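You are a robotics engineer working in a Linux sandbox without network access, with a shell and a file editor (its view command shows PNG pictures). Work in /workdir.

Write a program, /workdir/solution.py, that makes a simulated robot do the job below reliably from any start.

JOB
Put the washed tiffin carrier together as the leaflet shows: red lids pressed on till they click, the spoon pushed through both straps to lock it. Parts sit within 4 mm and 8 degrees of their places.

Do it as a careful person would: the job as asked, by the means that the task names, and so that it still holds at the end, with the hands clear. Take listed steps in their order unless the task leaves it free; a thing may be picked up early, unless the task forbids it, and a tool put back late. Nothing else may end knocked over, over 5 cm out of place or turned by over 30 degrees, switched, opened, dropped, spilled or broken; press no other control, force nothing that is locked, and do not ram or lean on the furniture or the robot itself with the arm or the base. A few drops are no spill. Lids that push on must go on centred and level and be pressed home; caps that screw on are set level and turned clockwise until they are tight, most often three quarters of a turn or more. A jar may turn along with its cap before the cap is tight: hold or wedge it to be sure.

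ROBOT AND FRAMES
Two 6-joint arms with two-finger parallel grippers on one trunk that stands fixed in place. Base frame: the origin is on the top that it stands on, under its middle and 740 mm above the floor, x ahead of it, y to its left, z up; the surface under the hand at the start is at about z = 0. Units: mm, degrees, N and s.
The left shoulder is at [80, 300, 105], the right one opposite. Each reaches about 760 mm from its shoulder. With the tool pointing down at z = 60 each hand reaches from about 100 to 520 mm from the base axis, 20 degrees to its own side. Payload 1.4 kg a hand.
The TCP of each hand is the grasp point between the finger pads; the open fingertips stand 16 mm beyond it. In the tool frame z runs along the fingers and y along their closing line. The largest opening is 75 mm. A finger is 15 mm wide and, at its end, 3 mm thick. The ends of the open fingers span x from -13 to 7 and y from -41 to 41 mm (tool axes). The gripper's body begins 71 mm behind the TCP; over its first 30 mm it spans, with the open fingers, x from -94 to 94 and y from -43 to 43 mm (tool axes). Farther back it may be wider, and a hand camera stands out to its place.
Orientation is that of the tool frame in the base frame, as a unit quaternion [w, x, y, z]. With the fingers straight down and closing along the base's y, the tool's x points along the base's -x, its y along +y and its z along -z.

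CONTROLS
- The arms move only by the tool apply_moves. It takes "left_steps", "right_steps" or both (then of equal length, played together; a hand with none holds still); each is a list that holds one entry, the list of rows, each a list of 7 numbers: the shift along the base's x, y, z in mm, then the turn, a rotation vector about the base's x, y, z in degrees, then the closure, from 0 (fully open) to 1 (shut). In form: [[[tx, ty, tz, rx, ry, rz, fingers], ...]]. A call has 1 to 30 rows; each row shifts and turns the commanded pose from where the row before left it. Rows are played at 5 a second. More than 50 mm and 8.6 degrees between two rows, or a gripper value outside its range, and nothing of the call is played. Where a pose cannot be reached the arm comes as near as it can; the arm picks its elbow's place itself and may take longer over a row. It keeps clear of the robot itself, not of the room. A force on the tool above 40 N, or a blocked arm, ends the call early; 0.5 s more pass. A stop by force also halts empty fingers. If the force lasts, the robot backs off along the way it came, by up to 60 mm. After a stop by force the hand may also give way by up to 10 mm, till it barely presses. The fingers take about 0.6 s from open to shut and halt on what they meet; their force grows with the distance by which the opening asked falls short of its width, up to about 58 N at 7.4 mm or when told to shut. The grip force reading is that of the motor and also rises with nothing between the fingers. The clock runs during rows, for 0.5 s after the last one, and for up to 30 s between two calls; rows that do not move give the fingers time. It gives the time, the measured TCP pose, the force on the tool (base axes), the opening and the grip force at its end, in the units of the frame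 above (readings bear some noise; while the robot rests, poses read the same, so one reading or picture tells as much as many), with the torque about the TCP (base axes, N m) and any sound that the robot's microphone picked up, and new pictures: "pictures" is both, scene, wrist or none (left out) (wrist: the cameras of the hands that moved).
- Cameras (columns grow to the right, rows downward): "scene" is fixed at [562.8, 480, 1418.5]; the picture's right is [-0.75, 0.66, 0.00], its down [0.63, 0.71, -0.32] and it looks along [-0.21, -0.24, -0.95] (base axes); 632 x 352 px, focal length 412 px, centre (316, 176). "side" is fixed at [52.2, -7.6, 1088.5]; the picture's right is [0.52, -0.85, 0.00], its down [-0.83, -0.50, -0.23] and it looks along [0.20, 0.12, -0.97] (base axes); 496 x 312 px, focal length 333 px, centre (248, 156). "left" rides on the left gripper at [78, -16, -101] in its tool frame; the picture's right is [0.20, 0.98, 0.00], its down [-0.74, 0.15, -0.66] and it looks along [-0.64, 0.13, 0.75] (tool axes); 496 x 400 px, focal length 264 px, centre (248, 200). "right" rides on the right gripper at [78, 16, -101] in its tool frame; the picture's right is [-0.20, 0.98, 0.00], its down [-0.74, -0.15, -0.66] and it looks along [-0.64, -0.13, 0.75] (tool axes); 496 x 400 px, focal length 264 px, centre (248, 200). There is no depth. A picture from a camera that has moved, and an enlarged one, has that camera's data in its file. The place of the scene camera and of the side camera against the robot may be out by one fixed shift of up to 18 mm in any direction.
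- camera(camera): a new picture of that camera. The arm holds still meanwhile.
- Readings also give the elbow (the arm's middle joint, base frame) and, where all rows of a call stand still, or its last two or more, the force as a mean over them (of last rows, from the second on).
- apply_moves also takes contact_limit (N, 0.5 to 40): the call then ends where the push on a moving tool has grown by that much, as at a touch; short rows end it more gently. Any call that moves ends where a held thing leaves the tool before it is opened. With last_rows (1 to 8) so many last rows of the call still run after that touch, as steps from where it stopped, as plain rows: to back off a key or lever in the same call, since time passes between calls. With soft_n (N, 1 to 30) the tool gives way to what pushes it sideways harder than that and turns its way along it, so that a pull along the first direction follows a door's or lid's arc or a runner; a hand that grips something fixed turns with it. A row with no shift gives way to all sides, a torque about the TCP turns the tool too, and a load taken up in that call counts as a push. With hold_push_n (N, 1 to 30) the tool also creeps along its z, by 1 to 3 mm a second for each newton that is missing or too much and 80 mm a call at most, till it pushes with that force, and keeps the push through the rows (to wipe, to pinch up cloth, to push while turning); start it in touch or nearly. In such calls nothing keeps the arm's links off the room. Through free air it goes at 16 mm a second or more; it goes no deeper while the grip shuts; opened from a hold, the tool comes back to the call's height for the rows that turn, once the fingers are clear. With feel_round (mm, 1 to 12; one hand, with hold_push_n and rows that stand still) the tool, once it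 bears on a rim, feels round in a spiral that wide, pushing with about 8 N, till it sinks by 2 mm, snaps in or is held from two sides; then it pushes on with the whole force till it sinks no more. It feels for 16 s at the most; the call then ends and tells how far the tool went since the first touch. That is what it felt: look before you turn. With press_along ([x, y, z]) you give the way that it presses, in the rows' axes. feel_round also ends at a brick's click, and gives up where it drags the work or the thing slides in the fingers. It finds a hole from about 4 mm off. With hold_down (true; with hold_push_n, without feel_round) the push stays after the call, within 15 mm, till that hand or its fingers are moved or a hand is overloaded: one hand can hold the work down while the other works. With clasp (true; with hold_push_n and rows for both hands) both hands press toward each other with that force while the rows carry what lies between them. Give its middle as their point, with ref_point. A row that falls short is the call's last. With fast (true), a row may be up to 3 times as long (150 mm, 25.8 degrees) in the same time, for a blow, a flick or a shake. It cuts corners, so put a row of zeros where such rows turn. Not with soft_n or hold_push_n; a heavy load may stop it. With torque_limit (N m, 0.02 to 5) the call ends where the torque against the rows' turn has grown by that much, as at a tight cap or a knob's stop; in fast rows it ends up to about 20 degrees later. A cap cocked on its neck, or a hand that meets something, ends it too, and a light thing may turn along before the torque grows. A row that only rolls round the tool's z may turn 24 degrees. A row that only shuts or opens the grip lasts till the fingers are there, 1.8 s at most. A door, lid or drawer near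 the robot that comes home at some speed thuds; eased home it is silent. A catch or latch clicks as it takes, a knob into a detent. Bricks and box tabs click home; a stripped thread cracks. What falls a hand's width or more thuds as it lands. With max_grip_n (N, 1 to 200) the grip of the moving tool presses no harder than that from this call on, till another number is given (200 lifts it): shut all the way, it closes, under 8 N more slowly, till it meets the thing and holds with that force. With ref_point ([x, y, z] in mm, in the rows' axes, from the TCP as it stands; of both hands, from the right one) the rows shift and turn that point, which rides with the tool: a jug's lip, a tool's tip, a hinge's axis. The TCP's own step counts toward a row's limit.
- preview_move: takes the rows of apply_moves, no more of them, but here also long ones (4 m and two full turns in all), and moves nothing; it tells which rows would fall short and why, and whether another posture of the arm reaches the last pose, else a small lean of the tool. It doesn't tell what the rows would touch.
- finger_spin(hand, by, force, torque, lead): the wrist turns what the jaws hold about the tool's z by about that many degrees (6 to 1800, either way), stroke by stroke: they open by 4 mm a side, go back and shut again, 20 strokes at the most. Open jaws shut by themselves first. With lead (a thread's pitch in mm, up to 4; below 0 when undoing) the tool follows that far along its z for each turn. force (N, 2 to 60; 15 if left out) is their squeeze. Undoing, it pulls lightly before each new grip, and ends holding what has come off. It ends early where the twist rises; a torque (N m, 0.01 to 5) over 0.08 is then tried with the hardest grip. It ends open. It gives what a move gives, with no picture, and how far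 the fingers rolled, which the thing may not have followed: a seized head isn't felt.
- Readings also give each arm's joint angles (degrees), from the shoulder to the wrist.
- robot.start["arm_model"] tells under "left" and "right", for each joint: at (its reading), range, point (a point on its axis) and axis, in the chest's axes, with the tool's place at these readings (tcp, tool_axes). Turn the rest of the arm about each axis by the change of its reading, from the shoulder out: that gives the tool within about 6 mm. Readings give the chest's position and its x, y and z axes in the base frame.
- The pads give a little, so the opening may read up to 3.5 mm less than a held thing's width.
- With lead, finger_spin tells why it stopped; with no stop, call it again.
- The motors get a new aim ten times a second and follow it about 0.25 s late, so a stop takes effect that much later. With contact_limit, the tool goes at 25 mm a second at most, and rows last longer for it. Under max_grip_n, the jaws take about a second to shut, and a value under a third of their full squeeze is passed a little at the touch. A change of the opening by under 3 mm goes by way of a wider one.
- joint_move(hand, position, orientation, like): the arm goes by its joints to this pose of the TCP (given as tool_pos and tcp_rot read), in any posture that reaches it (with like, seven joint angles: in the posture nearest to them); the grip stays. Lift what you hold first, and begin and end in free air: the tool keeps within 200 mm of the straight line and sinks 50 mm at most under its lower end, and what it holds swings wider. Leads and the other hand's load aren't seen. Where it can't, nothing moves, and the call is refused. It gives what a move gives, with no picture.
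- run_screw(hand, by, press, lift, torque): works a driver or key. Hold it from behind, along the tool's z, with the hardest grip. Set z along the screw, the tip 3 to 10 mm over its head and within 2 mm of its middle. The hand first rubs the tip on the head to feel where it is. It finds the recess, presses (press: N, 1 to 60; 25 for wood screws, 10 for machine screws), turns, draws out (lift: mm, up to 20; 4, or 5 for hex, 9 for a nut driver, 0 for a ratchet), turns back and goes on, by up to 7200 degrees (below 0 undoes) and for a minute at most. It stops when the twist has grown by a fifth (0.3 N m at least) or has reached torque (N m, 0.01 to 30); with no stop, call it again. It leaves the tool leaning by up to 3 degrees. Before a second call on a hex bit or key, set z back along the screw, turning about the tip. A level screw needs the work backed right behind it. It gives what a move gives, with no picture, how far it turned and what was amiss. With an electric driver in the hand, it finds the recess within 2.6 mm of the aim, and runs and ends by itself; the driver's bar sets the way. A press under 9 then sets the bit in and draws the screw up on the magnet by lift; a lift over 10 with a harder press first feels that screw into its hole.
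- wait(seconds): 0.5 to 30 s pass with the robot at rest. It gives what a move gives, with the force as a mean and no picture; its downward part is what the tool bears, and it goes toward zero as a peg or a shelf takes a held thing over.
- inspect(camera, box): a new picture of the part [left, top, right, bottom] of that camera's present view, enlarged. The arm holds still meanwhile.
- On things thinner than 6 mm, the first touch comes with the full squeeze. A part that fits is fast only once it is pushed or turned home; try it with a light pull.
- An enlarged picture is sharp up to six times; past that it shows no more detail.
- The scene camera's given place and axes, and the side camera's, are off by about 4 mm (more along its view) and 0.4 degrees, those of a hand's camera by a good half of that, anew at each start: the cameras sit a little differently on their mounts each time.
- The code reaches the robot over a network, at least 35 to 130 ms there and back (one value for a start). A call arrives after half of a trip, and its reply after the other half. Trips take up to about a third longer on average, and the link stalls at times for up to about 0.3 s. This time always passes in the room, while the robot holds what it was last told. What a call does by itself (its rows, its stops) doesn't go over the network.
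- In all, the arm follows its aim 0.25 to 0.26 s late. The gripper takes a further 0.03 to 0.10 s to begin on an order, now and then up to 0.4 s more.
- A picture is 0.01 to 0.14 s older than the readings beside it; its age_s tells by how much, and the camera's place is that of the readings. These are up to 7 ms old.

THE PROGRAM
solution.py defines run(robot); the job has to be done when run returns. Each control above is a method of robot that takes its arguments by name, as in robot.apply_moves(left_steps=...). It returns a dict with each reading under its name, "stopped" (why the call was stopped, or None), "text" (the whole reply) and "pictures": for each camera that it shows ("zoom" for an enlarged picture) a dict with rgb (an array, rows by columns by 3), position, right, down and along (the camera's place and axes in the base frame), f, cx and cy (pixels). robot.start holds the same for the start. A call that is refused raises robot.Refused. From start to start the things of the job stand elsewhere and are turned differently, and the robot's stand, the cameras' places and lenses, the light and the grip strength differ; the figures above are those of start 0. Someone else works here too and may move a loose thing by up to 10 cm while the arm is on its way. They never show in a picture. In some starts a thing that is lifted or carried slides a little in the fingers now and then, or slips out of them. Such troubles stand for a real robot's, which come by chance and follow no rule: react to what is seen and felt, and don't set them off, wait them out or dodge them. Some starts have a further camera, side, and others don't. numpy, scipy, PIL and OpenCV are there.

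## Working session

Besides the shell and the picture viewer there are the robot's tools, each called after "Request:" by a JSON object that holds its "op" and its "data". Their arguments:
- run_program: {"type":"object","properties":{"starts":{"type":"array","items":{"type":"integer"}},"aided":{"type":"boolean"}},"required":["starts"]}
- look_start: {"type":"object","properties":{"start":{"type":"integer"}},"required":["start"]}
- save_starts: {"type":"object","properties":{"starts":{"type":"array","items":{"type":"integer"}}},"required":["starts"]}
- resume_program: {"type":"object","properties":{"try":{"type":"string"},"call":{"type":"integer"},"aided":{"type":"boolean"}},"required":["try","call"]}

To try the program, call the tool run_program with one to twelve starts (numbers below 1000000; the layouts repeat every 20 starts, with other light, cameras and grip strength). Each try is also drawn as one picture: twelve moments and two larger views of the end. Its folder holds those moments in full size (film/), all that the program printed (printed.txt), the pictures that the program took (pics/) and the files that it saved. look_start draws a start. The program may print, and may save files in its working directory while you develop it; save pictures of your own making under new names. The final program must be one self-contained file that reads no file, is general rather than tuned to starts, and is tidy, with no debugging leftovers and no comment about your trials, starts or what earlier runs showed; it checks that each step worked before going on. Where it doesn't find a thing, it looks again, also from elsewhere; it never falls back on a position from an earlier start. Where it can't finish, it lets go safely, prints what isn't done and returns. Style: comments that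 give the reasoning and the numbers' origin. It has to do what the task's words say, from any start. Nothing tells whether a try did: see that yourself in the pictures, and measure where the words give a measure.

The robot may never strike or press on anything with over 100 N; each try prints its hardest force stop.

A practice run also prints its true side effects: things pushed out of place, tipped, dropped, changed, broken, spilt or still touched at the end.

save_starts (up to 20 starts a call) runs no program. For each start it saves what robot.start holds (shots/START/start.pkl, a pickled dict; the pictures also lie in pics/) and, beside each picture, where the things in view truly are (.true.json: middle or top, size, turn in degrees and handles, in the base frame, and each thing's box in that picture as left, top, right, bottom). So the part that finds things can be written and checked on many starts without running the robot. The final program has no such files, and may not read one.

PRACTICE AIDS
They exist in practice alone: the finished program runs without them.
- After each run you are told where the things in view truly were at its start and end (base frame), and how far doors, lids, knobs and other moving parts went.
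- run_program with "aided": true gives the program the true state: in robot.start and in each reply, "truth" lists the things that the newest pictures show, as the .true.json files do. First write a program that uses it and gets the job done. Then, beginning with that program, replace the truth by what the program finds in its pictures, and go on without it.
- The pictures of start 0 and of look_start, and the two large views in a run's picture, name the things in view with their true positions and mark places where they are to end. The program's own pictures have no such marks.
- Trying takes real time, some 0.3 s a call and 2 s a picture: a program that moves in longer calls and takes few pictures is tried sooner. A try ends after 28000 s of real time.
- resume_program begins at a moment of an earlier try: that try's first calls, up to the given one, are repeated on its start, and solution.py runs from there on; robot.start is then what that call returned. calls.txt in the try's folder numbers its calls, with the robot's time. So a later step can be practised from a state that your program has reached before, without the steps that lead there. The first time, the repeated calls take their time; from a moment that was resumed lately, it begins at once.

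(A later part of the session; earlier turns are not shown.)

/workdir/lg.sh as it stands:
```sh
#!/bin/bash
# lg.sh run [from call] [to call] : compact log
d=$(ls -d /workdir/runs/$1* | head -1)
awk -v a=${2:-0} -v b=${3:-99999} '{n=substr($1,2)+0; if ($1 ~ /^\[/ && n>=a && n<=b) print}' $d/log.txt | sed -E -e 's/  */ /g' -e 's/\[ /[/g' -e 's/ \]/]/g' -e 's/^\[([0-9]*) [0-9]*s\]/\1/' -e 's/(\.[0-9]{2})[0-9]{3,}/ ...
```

View /workdir/tmp/a.png

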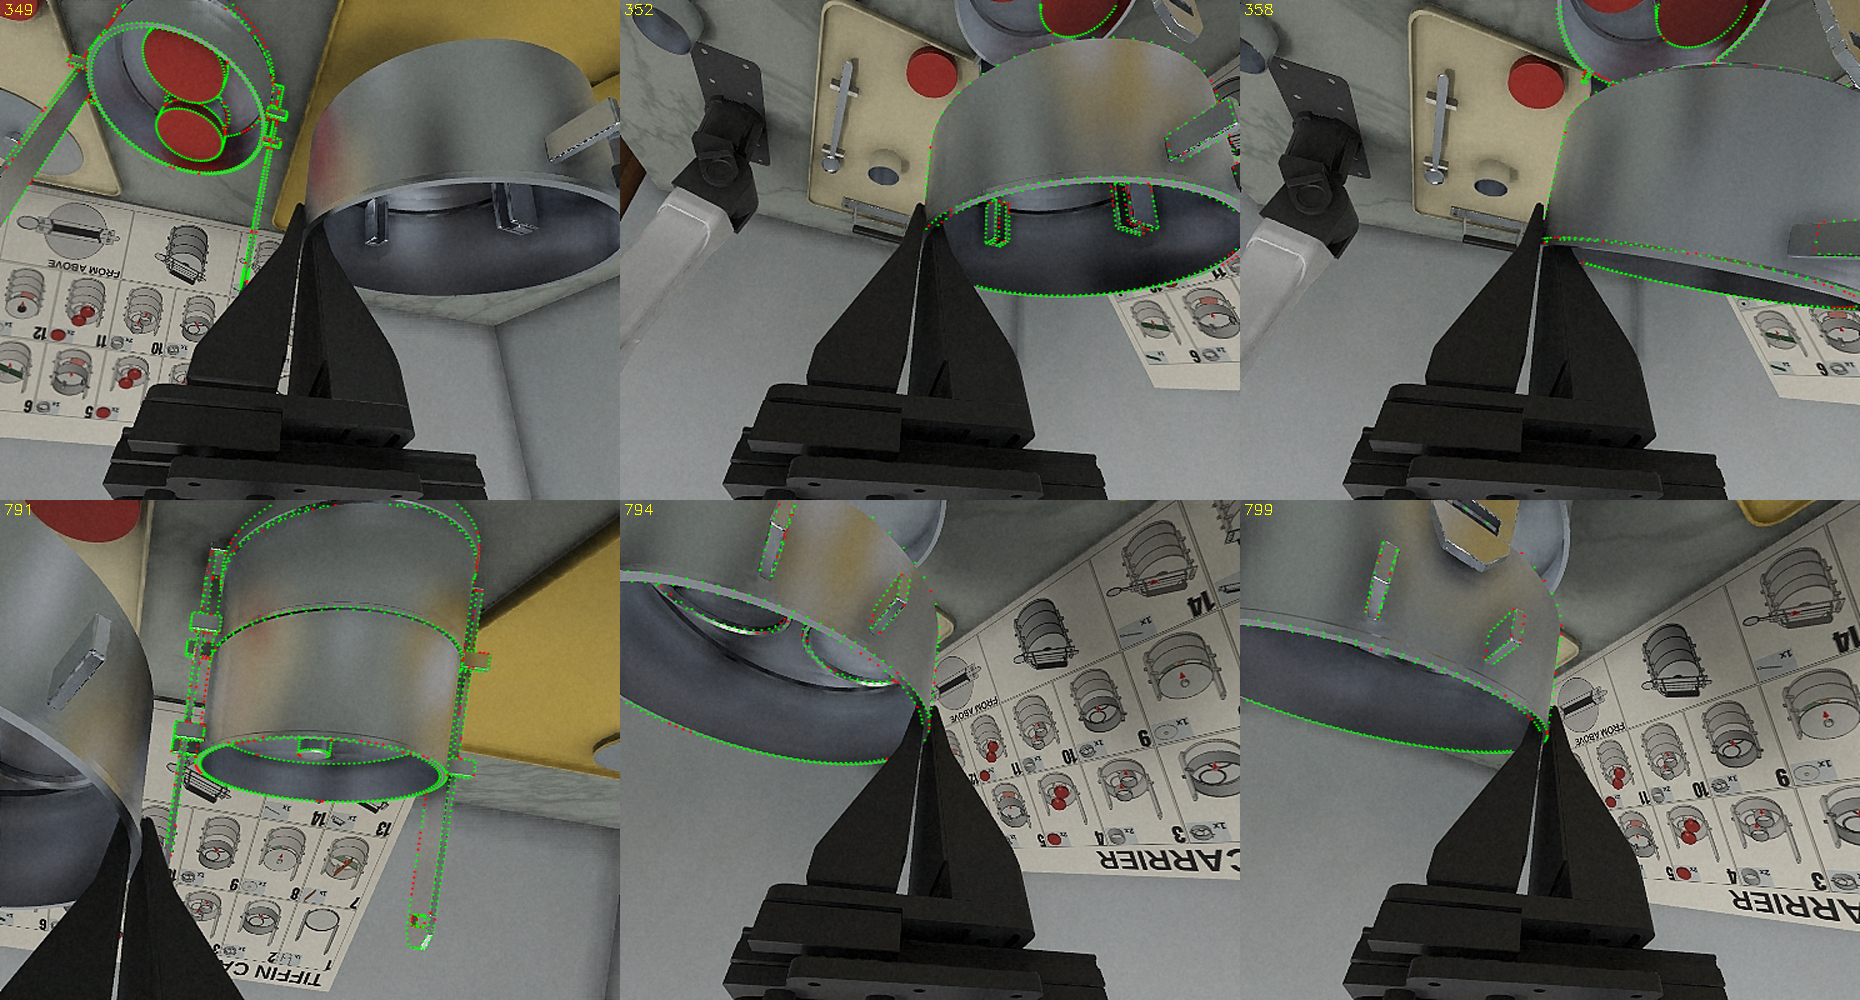

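```bash
cd /workdir
grep -hE "robot's body|itself|refus" runs/02[5-7]*/log.txt | sed -E 's/ +/ /g' | cut -c1-260 | head -5; grep -lE "robot's body" runs/0*/log.txt; W=200 ./lg.sh 027_start50 | grep -B14 -m1 "robot's body"; ls runs/027_start50/state* | tail -9
```

```text
[814 1025s] reply {'right hand out of reach, approached as far as the arm can': "row 1 (row 1: the arm would meet the robot's body; short by 4.0 mm and 0.0 degrees)"}
[828 1038s] reply {'right hand out of reach, approached as far as the arm can': "row 1 (row 1: the arm would meet the robot's body; short by 3.0 mm and 0.0 degrees)"}
[843 1052s] reply {'right hand out of reach, approached as far as the arm can': "row 1 (row 1: the arm would meet the robot's body; short by 3.0 mm and 0.0 degrees)"}
[859 1067s] reply {'right hand out of reach, approached as far as the arm can': "row 2 (row 2: the arm would meet the robot's body; short by 7.0 mm and 0.0 degrees)"}
[877 1084s] reply {'right hand out of reach, approached as far as the arm can': "row 1 (row 1: the arm would meet the robot's body; short by 4.0 mm and 0.0 degrees)"}
runs/010_start4/log.txt
runs/017_start3/log.txt
runs/025_start27/log.txt
runs/025_start28/log.txt
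runs/027_start50/log.txt
162 PUT pot cpu 24 MB 248
162 fetch pot left lack 2.12 seat [2.7 -4.24] [62.23 -159.66 0.] tilt 20.00 [0.32 3.06 38.43]
162 move pot left 0.0 [190. 100. 0.] 0.0 0
162 PICK left pot
167 see 167 pot: OK 0.98/3/187 [0.3 1. 1.6 -0.4 0.1 -0.] sd [2.2 2. 1.5]
168 glide l z=93.4 miss [-2. -0.8 2.7] 0.7 F [0. -7. 1.] 
169 glide l z=93.4 miss [-1. 0.1 0.3] 0.8 F [1. 1. -2.] 
170 glide l z=80.7 miss [-1.6 -0.9 0.3] 0.5 F [-0. -4. 1.] 
171 glide l z=68.0 miss [-0.8 0. -2.3] 0.5 F [0. 1. 2.] 
172 glide l z=55.2 miss [-0.3 -0.2 -1.3] 0.6 F [-0. 0. 2.] 
174 see 174 pot: OK 0.99/1/187 [-0. 0.2 1. -0.2 0. -0.] sd [0.6 0.9 1.]
175 glide l z=55.3 miss [0.9 0.8 -0.6] 0.5 F [-0. 0. -0.] 
176 glide l z=55.3 miss [0.4 0.8 -0.5] 0.6 F [-0. -1. 2.] 
177 glide l z=45.9 miss [-0.1 -0.4 -0.1] 0.4 F [0. 0. 2.] 
178 reply {'left hand out of reach, approached as far as the arm can': "row 2 (row 2: the arm would meet the robot's body; short by 4.0 mm and 0.0 degrees)"}
runs/027_start50/state_0136.pkl
runs/027_start50/state_0162.pkl
runs/027_start50/state_0181.pkl
runs/027_start50/state_0194.pkl
runs/027_start50/state_0207.pkl
runs/027_start50/state_0220.pkl
runs/027_start50/state_0235.pkl
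runs/027_start50/state_0254.pkl
runs/027_start50/state_0268.pkl
```

```bash
cd /workdir; ls; wc -l src/*
```

```text
__pycache__
an.py
batch.py
batch2.py
build.sh
cal1.py
cal2.py
cal3.py
e1.py
e10.py
e11.py
e12.py
e13.py
e2.py
e3.py
e4.py
e5.py
e6.py
e7.py
e8.py
e9.py
ed.py
er.py
explib.py
feas.py
gl.py
hz.py
k0.py
kin.py
lg.sh
log.txt
meas.py
mkres.sh
mock.py
mont.py
pics
runs
shots
solution.py
src
start0
sv.py
tmp
vs.py
vt.py
wide.py
   161 src/a_geometry.py
   217 src/b_shapes0.py
   216 src/b_shapes1.py
   231 src/c_vision.py
   109 src/d_kinds.py
    72 src/d_overview.py
   191 src/d_planning0.py
   171 src/d_tracking.py
    87 src/e_arm.py
   296 src/f_cell.py
   220 src/g_finding.py
   575 src/h_handling.py
   149 src/i_job.py
    10 src/j_run.py
    93 src/z_debug.py
  2798 total
```

```bash
cd /workdir; cat src/h_handling.py
```

```text
# ======================================================================================
# Picking parts up and setting them down
# ======================================================================================

HOVER = 60.0  # from this far above a part, the hand's camera sees all of it
SPARE, LET_GO = 14.0, 6.0  # the opening beyond a part's width, to take it and to leave it
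GUARD = 25.0  # N; ends a move at a touch, and is more than the joints' friction shows
BORNE = 6.0  # N; with this much more force a part is known to rest on something
# How far a part may have shifted unseen: in its own axes, in the stack or as it was let go ...
JOSTLED, BRUSHED = variances(0.4, 0.4, 0, 0, 0, 0.4), variances(4, 4, 0, 0, 0, 4)
ASKEW = variances(4, 4, 4, 7, 7, 7)
# ... and in the tool's axes, as the pads closed on it or as it slid between them.
PINCHED, SLID = variances(1.5, 1.5, 0.5, 1, 1.5, 3), variances(4, 0.5, 4, 1.5, 7, 3)
CREPT = variances(0.1, 0, 0.1, 0, 0.2, 0)


def levelled(frame):
    return upright(*frame[:3, 3], yaw_of(frame))


def in_hand(play, part):
    """A play that is given in the tool's axes, in those of the held part."""
    return passed_down(part.local) @ play @ passed_down(part.local).T


def shortfall(eases, enough):
    """By how much each ease is less than enough, or than the best one where none is enough."""
    return np.maximum(np.clip(eases.max(), -20, enough) - eases, 0)


def spaced(start, end, stride):
    """From start to end in equal steps no longer than the stride, without the start."""
    return np.linspace(start, end, int(np.ceil(abs(end - start) / stride)) + 1)[1:]


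class Seat:
    """The place of a part: at `offset` in the axes of `base`, and turned by `yaw` against `guide`.

    The part comes in from `rise` away. At the distances in `gates` it enters something tight,
    with `room` to either side; up to the first of them it keeps `swerve` aside. It is let go
    `early` before its place, or pressed till it clicks. A way in is a turn of the part and a
    lean that it may start with, where the arm's reach ends.
    """

    axis = UP  # against the way in, in the part's axes
    leans = (0,)
    tips = np.zeros((1, 3))  # the points of the part that have to pass a gate
    focus = None  # the spot that the free hand's camera has to watch, if any
    attempts = 10  # at each gate

    def __init__(self, kind, base, offset, gates, room, rise=HOVER, guide=None, yaw=0.0, early=0.0, swerve=0.0):
        self.kind, self.base, self.offset, self.guide, self.yaw = kind, base, offset, guide or base, yaw
        self.gates, self.room, self.rise, self.early, self.swerve = gates, room, rise, early, swerve
        self.clicks = kind is POT_LID
        self.ways = list(itertools.product(self.turns(), self.leans))
        self.choice, self.ease = 0, 0.0  # the chosen way
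        self.part, self.hold, self.rated_hold = None, None, None  # the part, and its pose in the tool's axes
        self.drag = 2.0  # N; what the joints' friction shows as while the part goes in freely
        self.slack = 0.5 if room > 1.5 or self.clicks else 0.3  # degrees by which the wrist may be off

    def turns(self):
        return self.kind.turns

    @property
    def way(self):
        return self.ways[self.choice]

    @property
    def pose(self):
        return upright(*carry(levelled(self.base.pose), self.offset), yaw_of(self.guide.pose) + self.yaw)

    @property
    def back(self):
        return (self.pose @ self.way[0])[:3, :3] @ self.axis

    def on_way(self, way, distance):
        """The part's pose at a distance along a way, in the seat's axes."""
        turn, lean = way
        before = distance - self.gates[0]
        lean *= np.interp(before, (6, self.rise - self.gates[0]), (0, 1))
        return shifted(turn @ pose(turn=(0, lean, 0)), (0, self.swerve * (before > 4), distance))

    def all_ways(self):
        """The part's poses along each way, and what each way costs."""
        distances = np.linspace(self.early, self.rise, max(3, int(self.rise / 20) + 1))
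        poses = self.pose @ np.array([[self.on_way(way, distance) for distance in distances] for way in self.ways])
        return poses, np.array([abs(lean) / 5 for _, lean in self.ways])

    def tool(self, distance, aside=np.eye(4)):
        """The tool's pose that has the held part this far from its place."""
        return self.pose @ self.on_way(self.way, distance) @ aside @ inverse(self.hold)

    def point(self, distance):
        """The point of the held part that matters most there, in the tool's axes."""
        return self.hold[:3, 3]

    def next_trial(self, gate, failures):
        """If a part catches again and again, the pictures are a little off: it feels round in a spiral."""
        angle = np.radians(137.5 * failures)
        across = np.linalg.svd([self.axis])[2][1:]
        return pose(0.65 * self.room * np.sqrt(failures - 1) * np.array([np.cos(angle), np.sin(angle)]) @ across)

    def shows_slips(self, own_camera):
        """Whether a picture can be trusted if it has the part elsewhere in the hand than believed."""
        return True

    def off(self):
        """The part's pose in the axes that it has in its place."""
        home = inverse(levelled(self.base.pose)) @ self.pose @ self.on_way(self.way, 0)
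        return inverse(self.base.pose @ home) @ self.part.pose

    def misfit(self):
        """How far the part is from its place: along the way in, aside of it, in lean and in turn."""
        off = self.off()
        turn = abs(wrapped(yaw_of(off), self.kind.period)) if self.kind.period else 0.0
        return (carry(off, self.tips) @ self.axis).max(), norm(np.cross(off[:3, 3], self.axis)), lean_of(off), turn

    def is_filled(self):
        """Within the job's 4 mm and 8 degrees, less what the pictures may be off by."""
        along, aside, lean, turn = self.misfit()
        return abs(along) < 2.5 and aside < max(3.3, self.room) and lean < 4 and turn < 6


class Grooves(Seat):
    """A divider's place. Once it is well into its grooves it is let go, and slides home by itself."""

    leans, attempts = (0, -10, 10), 16
    FEEL = np.array([0, 0, 1, -1, 0, 1, -1, 2, -2, 1, -1, 2, -2, 0, 3, -3, 0])
    catches = 0  # how often each end has stayed on top

    @property
    def tips(self):
        return self.kind.shape.bounds * (1, 0, 0)

    @property
    def focus(self):
        return self.pose[:3, 3] + DIVIDER_HEIGHT * UP

    def next_trial(self, gate, failures):
        """Each end feels for its own groove; one that got in keeps its place."""
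        if gate < self.gates[0]:  # the grooves guide it by now, but the two notches have to meet
            return pose((0.5 * self.FEEL[failures], 0, 0))
        heights = carry(self.off(), self.tips)[:, 2]
        self.catches = self.catches * (failures > 1) + (heights > heights.max() - 2)
        rear, front = self.room * self.FEEL[self.catches]
        return upright(0.5 * (failures % 3 - 1), (rear + front) / 2, 0, np.degrees((front - rear) / np.ptp(self.tips)))


class Windows(Seat):
    """The spoon's place. It comes in level from either side, and may start a little rolled."""

    axis, leans = np.array([1.0, 0, 0]), (0, -7, 7)
    HOME = 12.3  # as in the leaflet: the tip stands out by 20 mm, and the bowl stops just short of the strap

    @property
    def focus(self):
        return carry(self.pose @ self.way[0], (35, 0, 0))

    def turns(self):
        return FRAME.turns

    def on_way(self, way, distance):
        turn, roll = way
        return turn @ pose((self.HOME + distance, 0, 0), (roll * distance / self.rise, 0, 0))

    def point(self, distance):
        """The tip; once that is through the first window, midway between the two."""
        return carry(self.hold, (SPOON_TIP + max(self.gates[0] - distance, 0) / 2, 0, 0))

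    def shows_slips(self, own_camera):
        """Too little of the shiny shaft shows from the side, or between the straps; and there they guide it."""
        return own_camera and self.misfit()[0] > self.gates[0] - 10

    def next_trial(self, gate, failures):
        """The tip feels round, while the shaft stays put where it will pass the first window."""
        tip, span = super().next_trial(gate, failures)[:3, 3], STRAP_IN + STRAP_OUT
        pivot = pose((SPOON_TIP + span, 0, 0))
        return pivot @ pose(turn=np.degrees(np.cross(tip, self.axis) / span)) @ inverse(pivot)


class Handling(Finding):
    """The cell with its ways to take and leave parts."""

    watcher = None  # the free arm, while its camera looks on

    # ---- rating grips

    def rate(self, arm, ways, grips, opening, without=()):
        """For each way of a part and each grip, the ease with which an arm follows."""
        tools = ways[:, None] @ grips[:, None]
        return self.reach(arm, opening, without, alone=True).ease(tools.reshape(-1, *tools.shape[2:])).reshape(tools.shape[:2])

    def rate_pick(self, arm, part, at=None):
        """Ease for each turn and grip. The fingertips may come close to the floor, so they are rated a little higher."""
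        turned = levelled(part.pose if at is None else at) @ part.kind.turns
        ways = np.stack([shifted(turned, height * UP) for height in np.linspace(5, HOVER, 3)], axis=1)
        return self.rate(arm, ways, part.kind.grips, part.kind.width + SPARE, [part])

    def rate_seat(self, arm, seat, grips, without=()):
        """Ease for each way and grip."""
        ways, costs = seat.all_ways()
        return self.rate(arm, ways, grips, seat.kind.width + LET_GO, without) - costs[:, None]

    # ---- checking

    def shows(self, arm, part):
        return self.in_view(self.lenses[arm.name], arm.camera, part) > IN_VIEW

    def look(self, arm, part, play, loose=None):
        return self.see(self.photograph(arm, part), arm.camera, part, play, loose)

    def look_at_stack(self, arm, picture, base, play, but=None):
        """Update what a picture shows of a stack's top, and of a part in it. Tells if any of that was seen.

        What shows most is asked first whether the stack has shifted. The frame is asked last, since
        any upright lines pass for its straps.
        """
        footing, seen = base.footing, False
        tops = sorted((part for part in self.parts if part.kind.radius and part.rides_on(footing) and part is not but),
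                      key=lambda part: -part.place[2])[:3]
        shares = {part: self.in_view(picture, arm.camera, part) for part in (*tops, *base.lineage[:2], footing)}
        for part in sorted(shares, key=lambda part: (part is footing, -shares[part] * len(part.shape.points))):
            play = None if seen and part is footing else play
            if shares[part] > IN_VIEW / 2 and self.see(picture, arm.camera, part, play, footing, SEEN - 0.1 * seen):
                seen, play = True, None if part.kind.period else play
        return seen

    def look_over(self, arm, top, near):
        """Make sure where a part or a stack stands. A tilted hand's camera doesn't see what is right below it."""
        for looker, posture in ((arm, near), (self.other(arm), REST)):
            views = self.views_of(looker, top, posture)[:9:4]
            if len(views):
                self.rest(self.other(looker))
            for view in views:
                self.travel(looker, view)
                if self.look_at_stack(looker, self.photograph(looker, *top.lineage), top, PUSHED):
                    return self.rest(self.other(arm))
        raise Lost(top.footing)

    def look_at_held(self, picture, looker, part, slips=True):
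        """The grip's width tells that the part is there, so a poorer fit will do."""
        return self.see(picture, looker.camera, part, in_hand(SLID, part) if slips else None, enough=SEEN - 0.1)

    def look_at_seat(self, arm, seat):
        """Update the part and what it goes onto. Seen in one picture, the two share that camera's errors."""
        part, stack = seat.part, [] if seat.base is self.room else [seat.base]
        seen = expected = False
        self.belief.loosen(part, in_hand(CREPT, part))
        for looker in filter(None, (arm, self.watcher)):
            picture = self.photograph(looker, part, *stack, settled=looker is not arm, focus=seat.focus)
            if stack and looker is self.watcher:
                self.look_at_stack(looker, picture, seat.base, BRUSHED)
            if self.in_view(picture, looker.camera, part) > IN_VIEW / 2:
                seen |= bool(self.look_at_held(picture, looker, part, seat.shows_slips(looker is arm)))
                expected |= self.shows(looker, part)
            if stack and looker is arm:
                self.look_at_stack(looker, picture, seat.base, BRUSHED)
        if expected and not seen:
            raise Trouble(f"the {part.kind.name} isn't seen in the hand")
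        self.follow_hold(arm, seat)

    def post_watcher(self, arm, seat):
        """Bring the free hand's camera to where it sees the held part's side as it goes in."""
        watcher, present = self.other(arm), arm.joints
        views = self.viewpoints(watcher, seat.focus, (200, 250, 320, 400), (10, 25, 40, 50, 60), askance=True)
        for distance in (seat.rise, *seat.gates, seat.early):
            arm.links.set_joints(arm.joints_to(seat.tool(distance)))
            views = views[self.reach_on_the_way(watcher).clearance(views) > ROOMY]
        worths = np.zeros(len(views))
        for distance in (seat.gates[0], seat.early):
            arm.links.set_joints(arm.joints_to(seat.tool(distance)))
            shares, eyes = self.sights(watcher, seat.part, views)
            worths += shares * np.abs(unit(eyes)[:, 1]) - norm(eyes) / 2000
        arm.links.set_joints(present)
        say("watch", len(views), worths.max(initial=-9))
        if worths.max(initial=0) > 0.12:
            self.watcher = watcher
            self.travel(watcher, views[np.argmax(worths)])

    # ---- taking

    def withdraw(self, arm, height):
        """Rise straight up, as far toward this height above the present place as the arm reaches."""
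        here = arm.tool.pose
        heights = np.arange(0, height + 5, 5.0)
        within = joint_room(arm.joints_to(np.array([shifted(here, h * UP) for h in heights]))) > 1
        for step in spaced(0, heights[max(np.argmin(np.append(within, False)) - 1, 0)], 35):
            ended = self.glide(arm, shifted(here, step * UP))
            if ended:
                raise Trouble(f"the {arm.name} hand was stopped as it rose: {ended}")

    def back_out(self, arm, seat):
        """Draw the held part out of its seat by the way that it came."""
        for distance in spaced(min(seat.misfit()[0], seat.rise), seat.rise, 18):
            self.glide(arm, seat.tool(distance), seat.point(distance))

    def pick(self, arm, part, grip):
        """Take a part; `grip` is the tool's pose in the part's axes."""
        def tool(height=0.0):
            return pose(carry(part.pose, grip[:3, 3]) + height * UP, (levelled(part.pose) @ grip)[:3, :3])
< truncated lines 302-307 >
...set_opening(arm, part.kind.width + SPARE)
        # Just above the part the fingers can't touch it yet, whatever the first look got wrong.
        above = min(part.kind.height - carry(grip, FINGER_END)[:, 2].min() + 8, HOVER - 10)
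        for height, lower, tolerance in ((HOVER, above, 2.5), (above, 3, 1.0)):
            if not self.look(arm, part, PUSHED) and self.shows(arm, part):
                raise Lost(part)
            self.settle(arm, tool(height), tolerance)
            if any(self.glide(arm, tool(step), contact_limit=GUARD) for step in spaced(height, lower, 15)):
                raise Trouble(f"the fingers met something on their way to the {part.kind.name}")
        self.settle(arm, tool(), 1.0, tries=3)
        self.set_opening(arm, 0)
        if not part.kind.fills(arm.width):
            raise Trouble(f"the fingers closed to {arm.width:.1f} mm on the {part.kind.name}")
        self.leave_fixtures(part)
        seat = part.seat if part.parent else None
        self.belief.hand_over(part, arm.tool)
        self.belief.loosen(part, in_hand(PINCHED, part))
        # The pads centre the part between them, and a flat part also lies flat on them.
        self.belief.assume(arm.tool, part, grip, np.diag([0, 1 / 0.4 ** 2, 0, *np.array([1, 0, 1]) * part.kind.flat / 0.7 ** 2]))
        arm.held = part
        if seat:
            seat.hold = part.local
            self.back_out(arm, seat)
        else:
            self.withdraw(arm, HOVER)

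    # ---- setting down

    def creep(self, arm, seat, start, end, aside):
        """Move the held part on in short steps. Tells if something bore it or stood in its way."""
        back, sag = seat.back, arm.sag
        for distance in spaced(start, end, 1.2 if seat.room < 1 else 2.2):
            goal, point = seat.tool(distance, aside), seat.point(distance)
            if self.glide(arm, goal, point, seat.slack) or (arm.force @ back > seat.drag + BORNE and arm.miss(goal, point)[0] @ back < -1):
                arm.sag = sag
                return True
        return False

    def press(self, arm):
        """Push straight down, by aiming ever deeper, till there is a click or far more force than one takes."""
        for _ in range(8):
            deeper = joints_for(arm.side, shifted(tool_pose(arm.side, arm.aim), -1.5 * UP))
            if arm.force[2] > (12 if "snap" in self.heard else 24) or self.play(arm, [deeper]):
                break
        return "snap" in self.heard

    def enter(self, arm, seat, gate):
        """Bring the held part from just before a gate through it; after the last one, to its place.

        Returns how far it then is from its place.
        """
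        home, watched, aside = gate < 10, seat.focus is not None, np.eye(4)
        for attempt in range(seat.attempts):
            self.look_at_seat(arm, seat)
            self.settle(arm, seat.tool(gate + 3, aside), max(seat.room / 2, 0.5), seat.point(gate + 3), seat.slack)
            self.heard = ""
            borne = self.creep(arm, seat, gate + 3, -4 if home else gate - 4.5, aside)
            if seat.base is self.room or not (borne or home or watched):
                return gate - 4.5
            for part in seat.base.lineage:
                self.belief.loosen(part, JOSTLED)
            if seat.clicks:
                if self.press(arm):
                    return 0.0
            else:
                self.look_at_seat(arm, seat)
                along, _, lean, _ = seat.misfit()
                say("   enter", gate, attempt, borne, np.array(seat.misfit()), step_between(np.eye(4), seat.off()))
                if along < (1.6 if home else gate - 2) and (watched or lean < 2.5):
                    return along
            aside = seat.next_trial(gate, attempt + 1)
            self.glide(arm, seat.tool(gate + 3), seat.point(gate + 3))
        raise Trouble(f"the {seat.kind.name} doesn't go into its place")

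    def advance(self, arm, seat, start, end):
        """Bring the held part on along its way, where nothing should hold it up."""
        for distance in spaced(start, end, 25 if end > seat.gates[0] else 18):
            if self.glide(arm, seat.tool(distance), seat.point(distance), seat.slack, contact_limit=GUARD):
                raise Trouble(f"the {seat.kind.name} met something on its way in")
            if distance > seat.gates[0]:
                seat.drag = np.clip(arm.force @ seat.back, seat.drag, 10)
            if seat.focus is not None and distance < seat.gates[0]:
                # The stack tips at less force than the arm can feel, so it is watched instead.
                self.look_at_seat(arm, seat)
                if seat.misfit()[0] > distance + 5:
                    raise Trouble(f"the {seat.kind.name} sticks on its way in")

    def bring_in(self, arm, seat):
        """Take the held part through all gates. If that fails, back out by the same way."""
        distance = seat.rise
        try:
            self.look_at_seat(arm, seat)
            self.settle(arm, seat.tool(distance), 2.0, seat.point(distance))
            for gate in seat.gates:
                self.advance(arm, seat, distance, gate + (5 if seat.swerve else 3))
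                distance = self.enter(arm, seat, gate)
            if seat.gates[-1] >= 10:
                self.advance(arm, seat, distance, seat.early)
                self.settle(arm, seat.tool(seat.early), 1.2, seat.point(seat.early), tries=3)
        except Trouble:
            if arm.held:
                self.back_out(arm, seat)
            raise

    def let_go(self, arm, seat):
        """Leave the held part where it is."""
        part, arm.sag = arm.held, np.zeros(6)
        self.play(arm, [arm.joints])  # it neither presses nor carries now, or the hand would jump as it opens
        arm.held, part.seat = None, seat
        self.belief.hand_over(part, None if seat.base is self.room else seat.base)
        if part.kind.flat and seat.base is self.room:
            # On its edge, a divider rights itself from a lean of up to 6 degrees. The fingers keep it
            # within that till it stands still, and then go far enough not to brush it.
            self.set_opening(arm, part.kind.width + 2.5)
            self.pause()
            self.set_opening(arm, 30)
        else:
            self.set_opening(arm, max(arm.width, part.kind.width) + LET_GO)
        self.settle_part(seat)

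    def place(self, arm, seat):
        """Bring the held part to its place, leave it there and check it."""
        part = seat.part = arm.held
        if not self.look_at_held(self.photograph(arm, part), arm, part) and self.shows(arm, part):
            raise Trouble(f"the {part.kind.name} isn't seen in the hand")
        self.rest(self.other(arm))
        self.choose_way(arm, seat)
        if seat.base is not self.room:
            self.look_over(arm, seat.base, arm.joints_to(seat.tool(seat.rise)))
            self.choose_way(arm, seat)
        self.travel(arm, arm.joints_to(seat.tool(seat.rise)))
        self.watcher = None
        if seat.focus is not None:
            self.post_watcher(arm, seat)
        self.bring_in(arm, seat)
        self.let_go(arm, seat)
        self.rest(self.other(arm))
        self.withdraw(arm, HOVER)
        if not seat.clicks:
            self.check_seat(arm, seat)

    def choose_way(self, arm, seat):
        eases = self.rate_seat(arm, seat, inverse(seat.part.local)[None])[:, 0]
        if not np.isfinite(eases.max()):
            raise Trouble(f"the {seat.kind.name} sits badly in the hand")
        seat.choice, seat.ease = np.argmax(eases), eases.max()
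        seat.hold = seat.rated_hold = seat.part.local
        say("   way", int(np.argmax(eases)), seat.way[1], eases.max())

    def follow_hold(self, arm, seat):
        """The hand makes up for a part that has slid in it, as long as it then stays clear of things."""
        hold = seat.part.local
        if norm(step_between(inverse(seat.rated_hold), inverse(hold)).reshape(2, 3)).max() > 3:
            say("   slid", step_between(inverse(seat.rated_hold), inverse(hold)))
            if self.rate_seat(arm, seat, inverse(hold)[None])[seat.choice, 0] < min(seat.ease, 2) - 2:
                raise Trouble(f"the {seat.kind.name} has slid too far in the hand")
            seat.rated_hold = hold
        seat.hold = hold

    def settle_part(self, seat):
        """A part that is let go sinks onto its seat, somewhere within the room that it has there."""
        part, home = seat.part, seat.pose @ seat.on_way(seat.way, 0)
        if part.parent is not None:
            home = inverse(levelled(part.parent.pose)) @ home
        self.belief.reset(part, part.parent, home, seat.room / 2, seat.room / 2, 0.4, 0.3, 0.3, 1.0)

    def check_seat(self, arm, seat):
        part = seat.part
        seen = self.shows(arm, part) and self.look(arm, part, ASKEW)
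        for view in () if seen else self.views_of(arm, part, arm.joints)[:9:4]:
            self.travel(arm, view)
            picture = self.photograph(arm, *part.lineage)
            if part.parent is not None:
                self.look_at_stack(arm, picture, part.parent, BRUSHED, but=part)
            if self.see(picture, arm.camera, part, ASKEW):
                seen = True
                break
        say("   after", bool(seen), np.array(seat.misfit()))
        if not seen:
            raise Lost(part)
        if seat.base is not self.room and not seat.is_filled():
            raise Trouble(f"the {part.kind.name} doesn't sit right")

    # ---- choosing

    def stands(self, part):
        """Poses at which a part may be left for a while, with room round them and near both arms; the best first."""
        kind = part.kind
        others = Shape(*self.stand, Placed(self.room.shape.solids[0], self.room.pose),
                       *[other.solid for other in self.parts if not other.rides_on(part)])
        spots = np.array([(x, y, 0.0) for x in range(130, 520, 20) for y in range(-260, 261, 20)])
        if kind is SPOON:
            # The fingers have to reach below its bowl, so its neck is laid across a tray's rim.
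            places = np.array([levelled(tray.pose) @ upright(*point[:2], TRAY_RIM + SHAFT / 2, 90 * tangent[0] + yaw)
                               for tray in self.trays for point, tangent in zip(tray.shape.points[3::5], tray.shape.tangents[3::5])
                               for yaw in (-40, 0, 40, 140, 180, 220)]) @ pose((-SPOON_NECK, 0, 0))
            outlines = carry(places, kind.plan[::8])
            gaps = np.array([others.distance(outline).min() for outline in outlines])
            gaps[self.floor_at(outlines[:, norm(kind.plan[::8] - (SPOON_NECK, 0, 0)) > 30])[1].min(axis=1) < 8] = 0
            rests = [other.pose for other in self.parts if other.kind is RESTS and other.parent is None]
            places, gaps = np.array([*rests, *places]), np.append([70] * len(rests), gaps)
        else:
            spots[:, 2], from_rim = self.floor_at(spots)
            gaps = np.minimum(others.distance(spots + 4 * UP), others.distance(spots + 25 * UP)) - kind.radius - 6
            gaps[from_rim < kind.radius + 6] = 0
            yaws = range(0, kind.period, 30) if kind.period else [0]
            places, gaps = np.array([upright(*spot, yaw) for spot in spots for yaw in yaws]), np.repeat(gaps, len(yaws))
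        worths = np.minimum(gaps, 70) - norm(places[:, :2, 3] - (280, 0)) / 6
        return places[[k for k in np.argsort(-worths, kind="stable") if gaps[k] > 12]]

    def table_seat(self, kind, place):
        in_room = inverse(self.room.pose) @ place
        return Seat(kind, self.room, in_room[:3, 3], (3,), 4.0, yaw=yaw_of(in_room))

    def rate_picks(self, part, at=None):
        """Ease for each arm, turn and grip."""
        return np.array([self.rate_pick(arm, part, at) for arm in self.arms])

    def move_aside(self, part, lack_at, to_beat=np.inf):
        """Stand a part at a better place, if there is one; `lack_at` tells how much a place leaves to be wished."""
        kind, picks, best = part.kind, self.rate_picks(part), (to_beat,)
        lacks = shortfall(picks.max(axis=1) - kind.costs, AMPLE / 2)
        for count, place in enumerate(self.stands(part)[:150] if np.isfinite(lacks.min()) else ()):
            lack = lack_at(place)
            if lack < best[0]:
                totals = lack + lacks + np.maximum(AMPLE / 2 - self.rate_picks(part, place).max(axis=1), 0)
                if totals.min() < best[0]:
                    best = (totals.min(), *np.unravel_index(np.argmin(totals + kind.costs / 10), totals.shape), place)
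            if len(best) > 1 and best[0] < 0.5 + count / 12:  # the longer the search, the less it asks
                break
        if len(best) == 1:
            return False
        _, hand, grip, place = best
        say("move", kind.name, self.arms[hand].name, best[0], place[:3, 3], yaw_of(place), count)
        self.pick(self.arms[hand], part, kind.turns[np.argmax(picks[hand, :, grip])] @ kind.grips[grip])
        self.place(self.arms[hand], self.table_seat(kind, place))
        return True

    def fetch(self, seat, parts):
        """Take one of these parts with a hand and a grip that can also bring it to the seat.

        Where no hand can do both well, the part is first stood where one can.
        """
        def lack_at(place):
            return (lacks + np.maximum(AMPLE / 2 - self.rate_picks(part, place).max(axis=1), 0)).min()

        kind = seat.kind
        for moves in range(3):
            eases = np.array([self.rate_seat(arm, seat, kind.grips, parts if len(parts) == 1 else ()).max(axis=0) - kind.costs
                              for arm in self.arms])
            if not np.isfinite(eases.max()):
                raise Trouble(f"no hand can bring the {kind.name} to its place")
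            lacks, choices = shortfall(eases, AMPLE / 2 if seat.room > 1 else AMPLE), []
            for part in parts:
                picks = self.rate_picks(part)
                totals = lacks + shortfall(picks.max(axis=1), AMPLE / 2)
                worths = (2 * eases + picks.max(axis=1)) / 20 - totals
                hand, grip = np.unravel_index(np.argmax(worths), worths.shape)
                choices.append((worths[hand, grip], picks.max(), totals[hand, grip], part, self.arms[hand],
                                kind.turns[np.argmax(picks[hand, :, grip])] @ kind.grips[grip]))
            *_, lack, part, arm, grip = max(choices, key=lambda choice: choice[:2])
            say("fetch", kind.name, arm.name, "lack", lack, "seat", eases.max(axis=1), part.place, "tilt", 180 - lean_of(grip), grip[:3, 3])
            if lack > 2 and (not moves or lack == np.inf) and self.move_aside(part, lack_at, lack - 1.5):
                continue
            if lack < np.inf:
                self.pick(arm, part, grip)
                return arm
            break
        raise Trouble(f"no hand gets a good hold on the {kind.name}") if part.confirmed else Lost(part)
```

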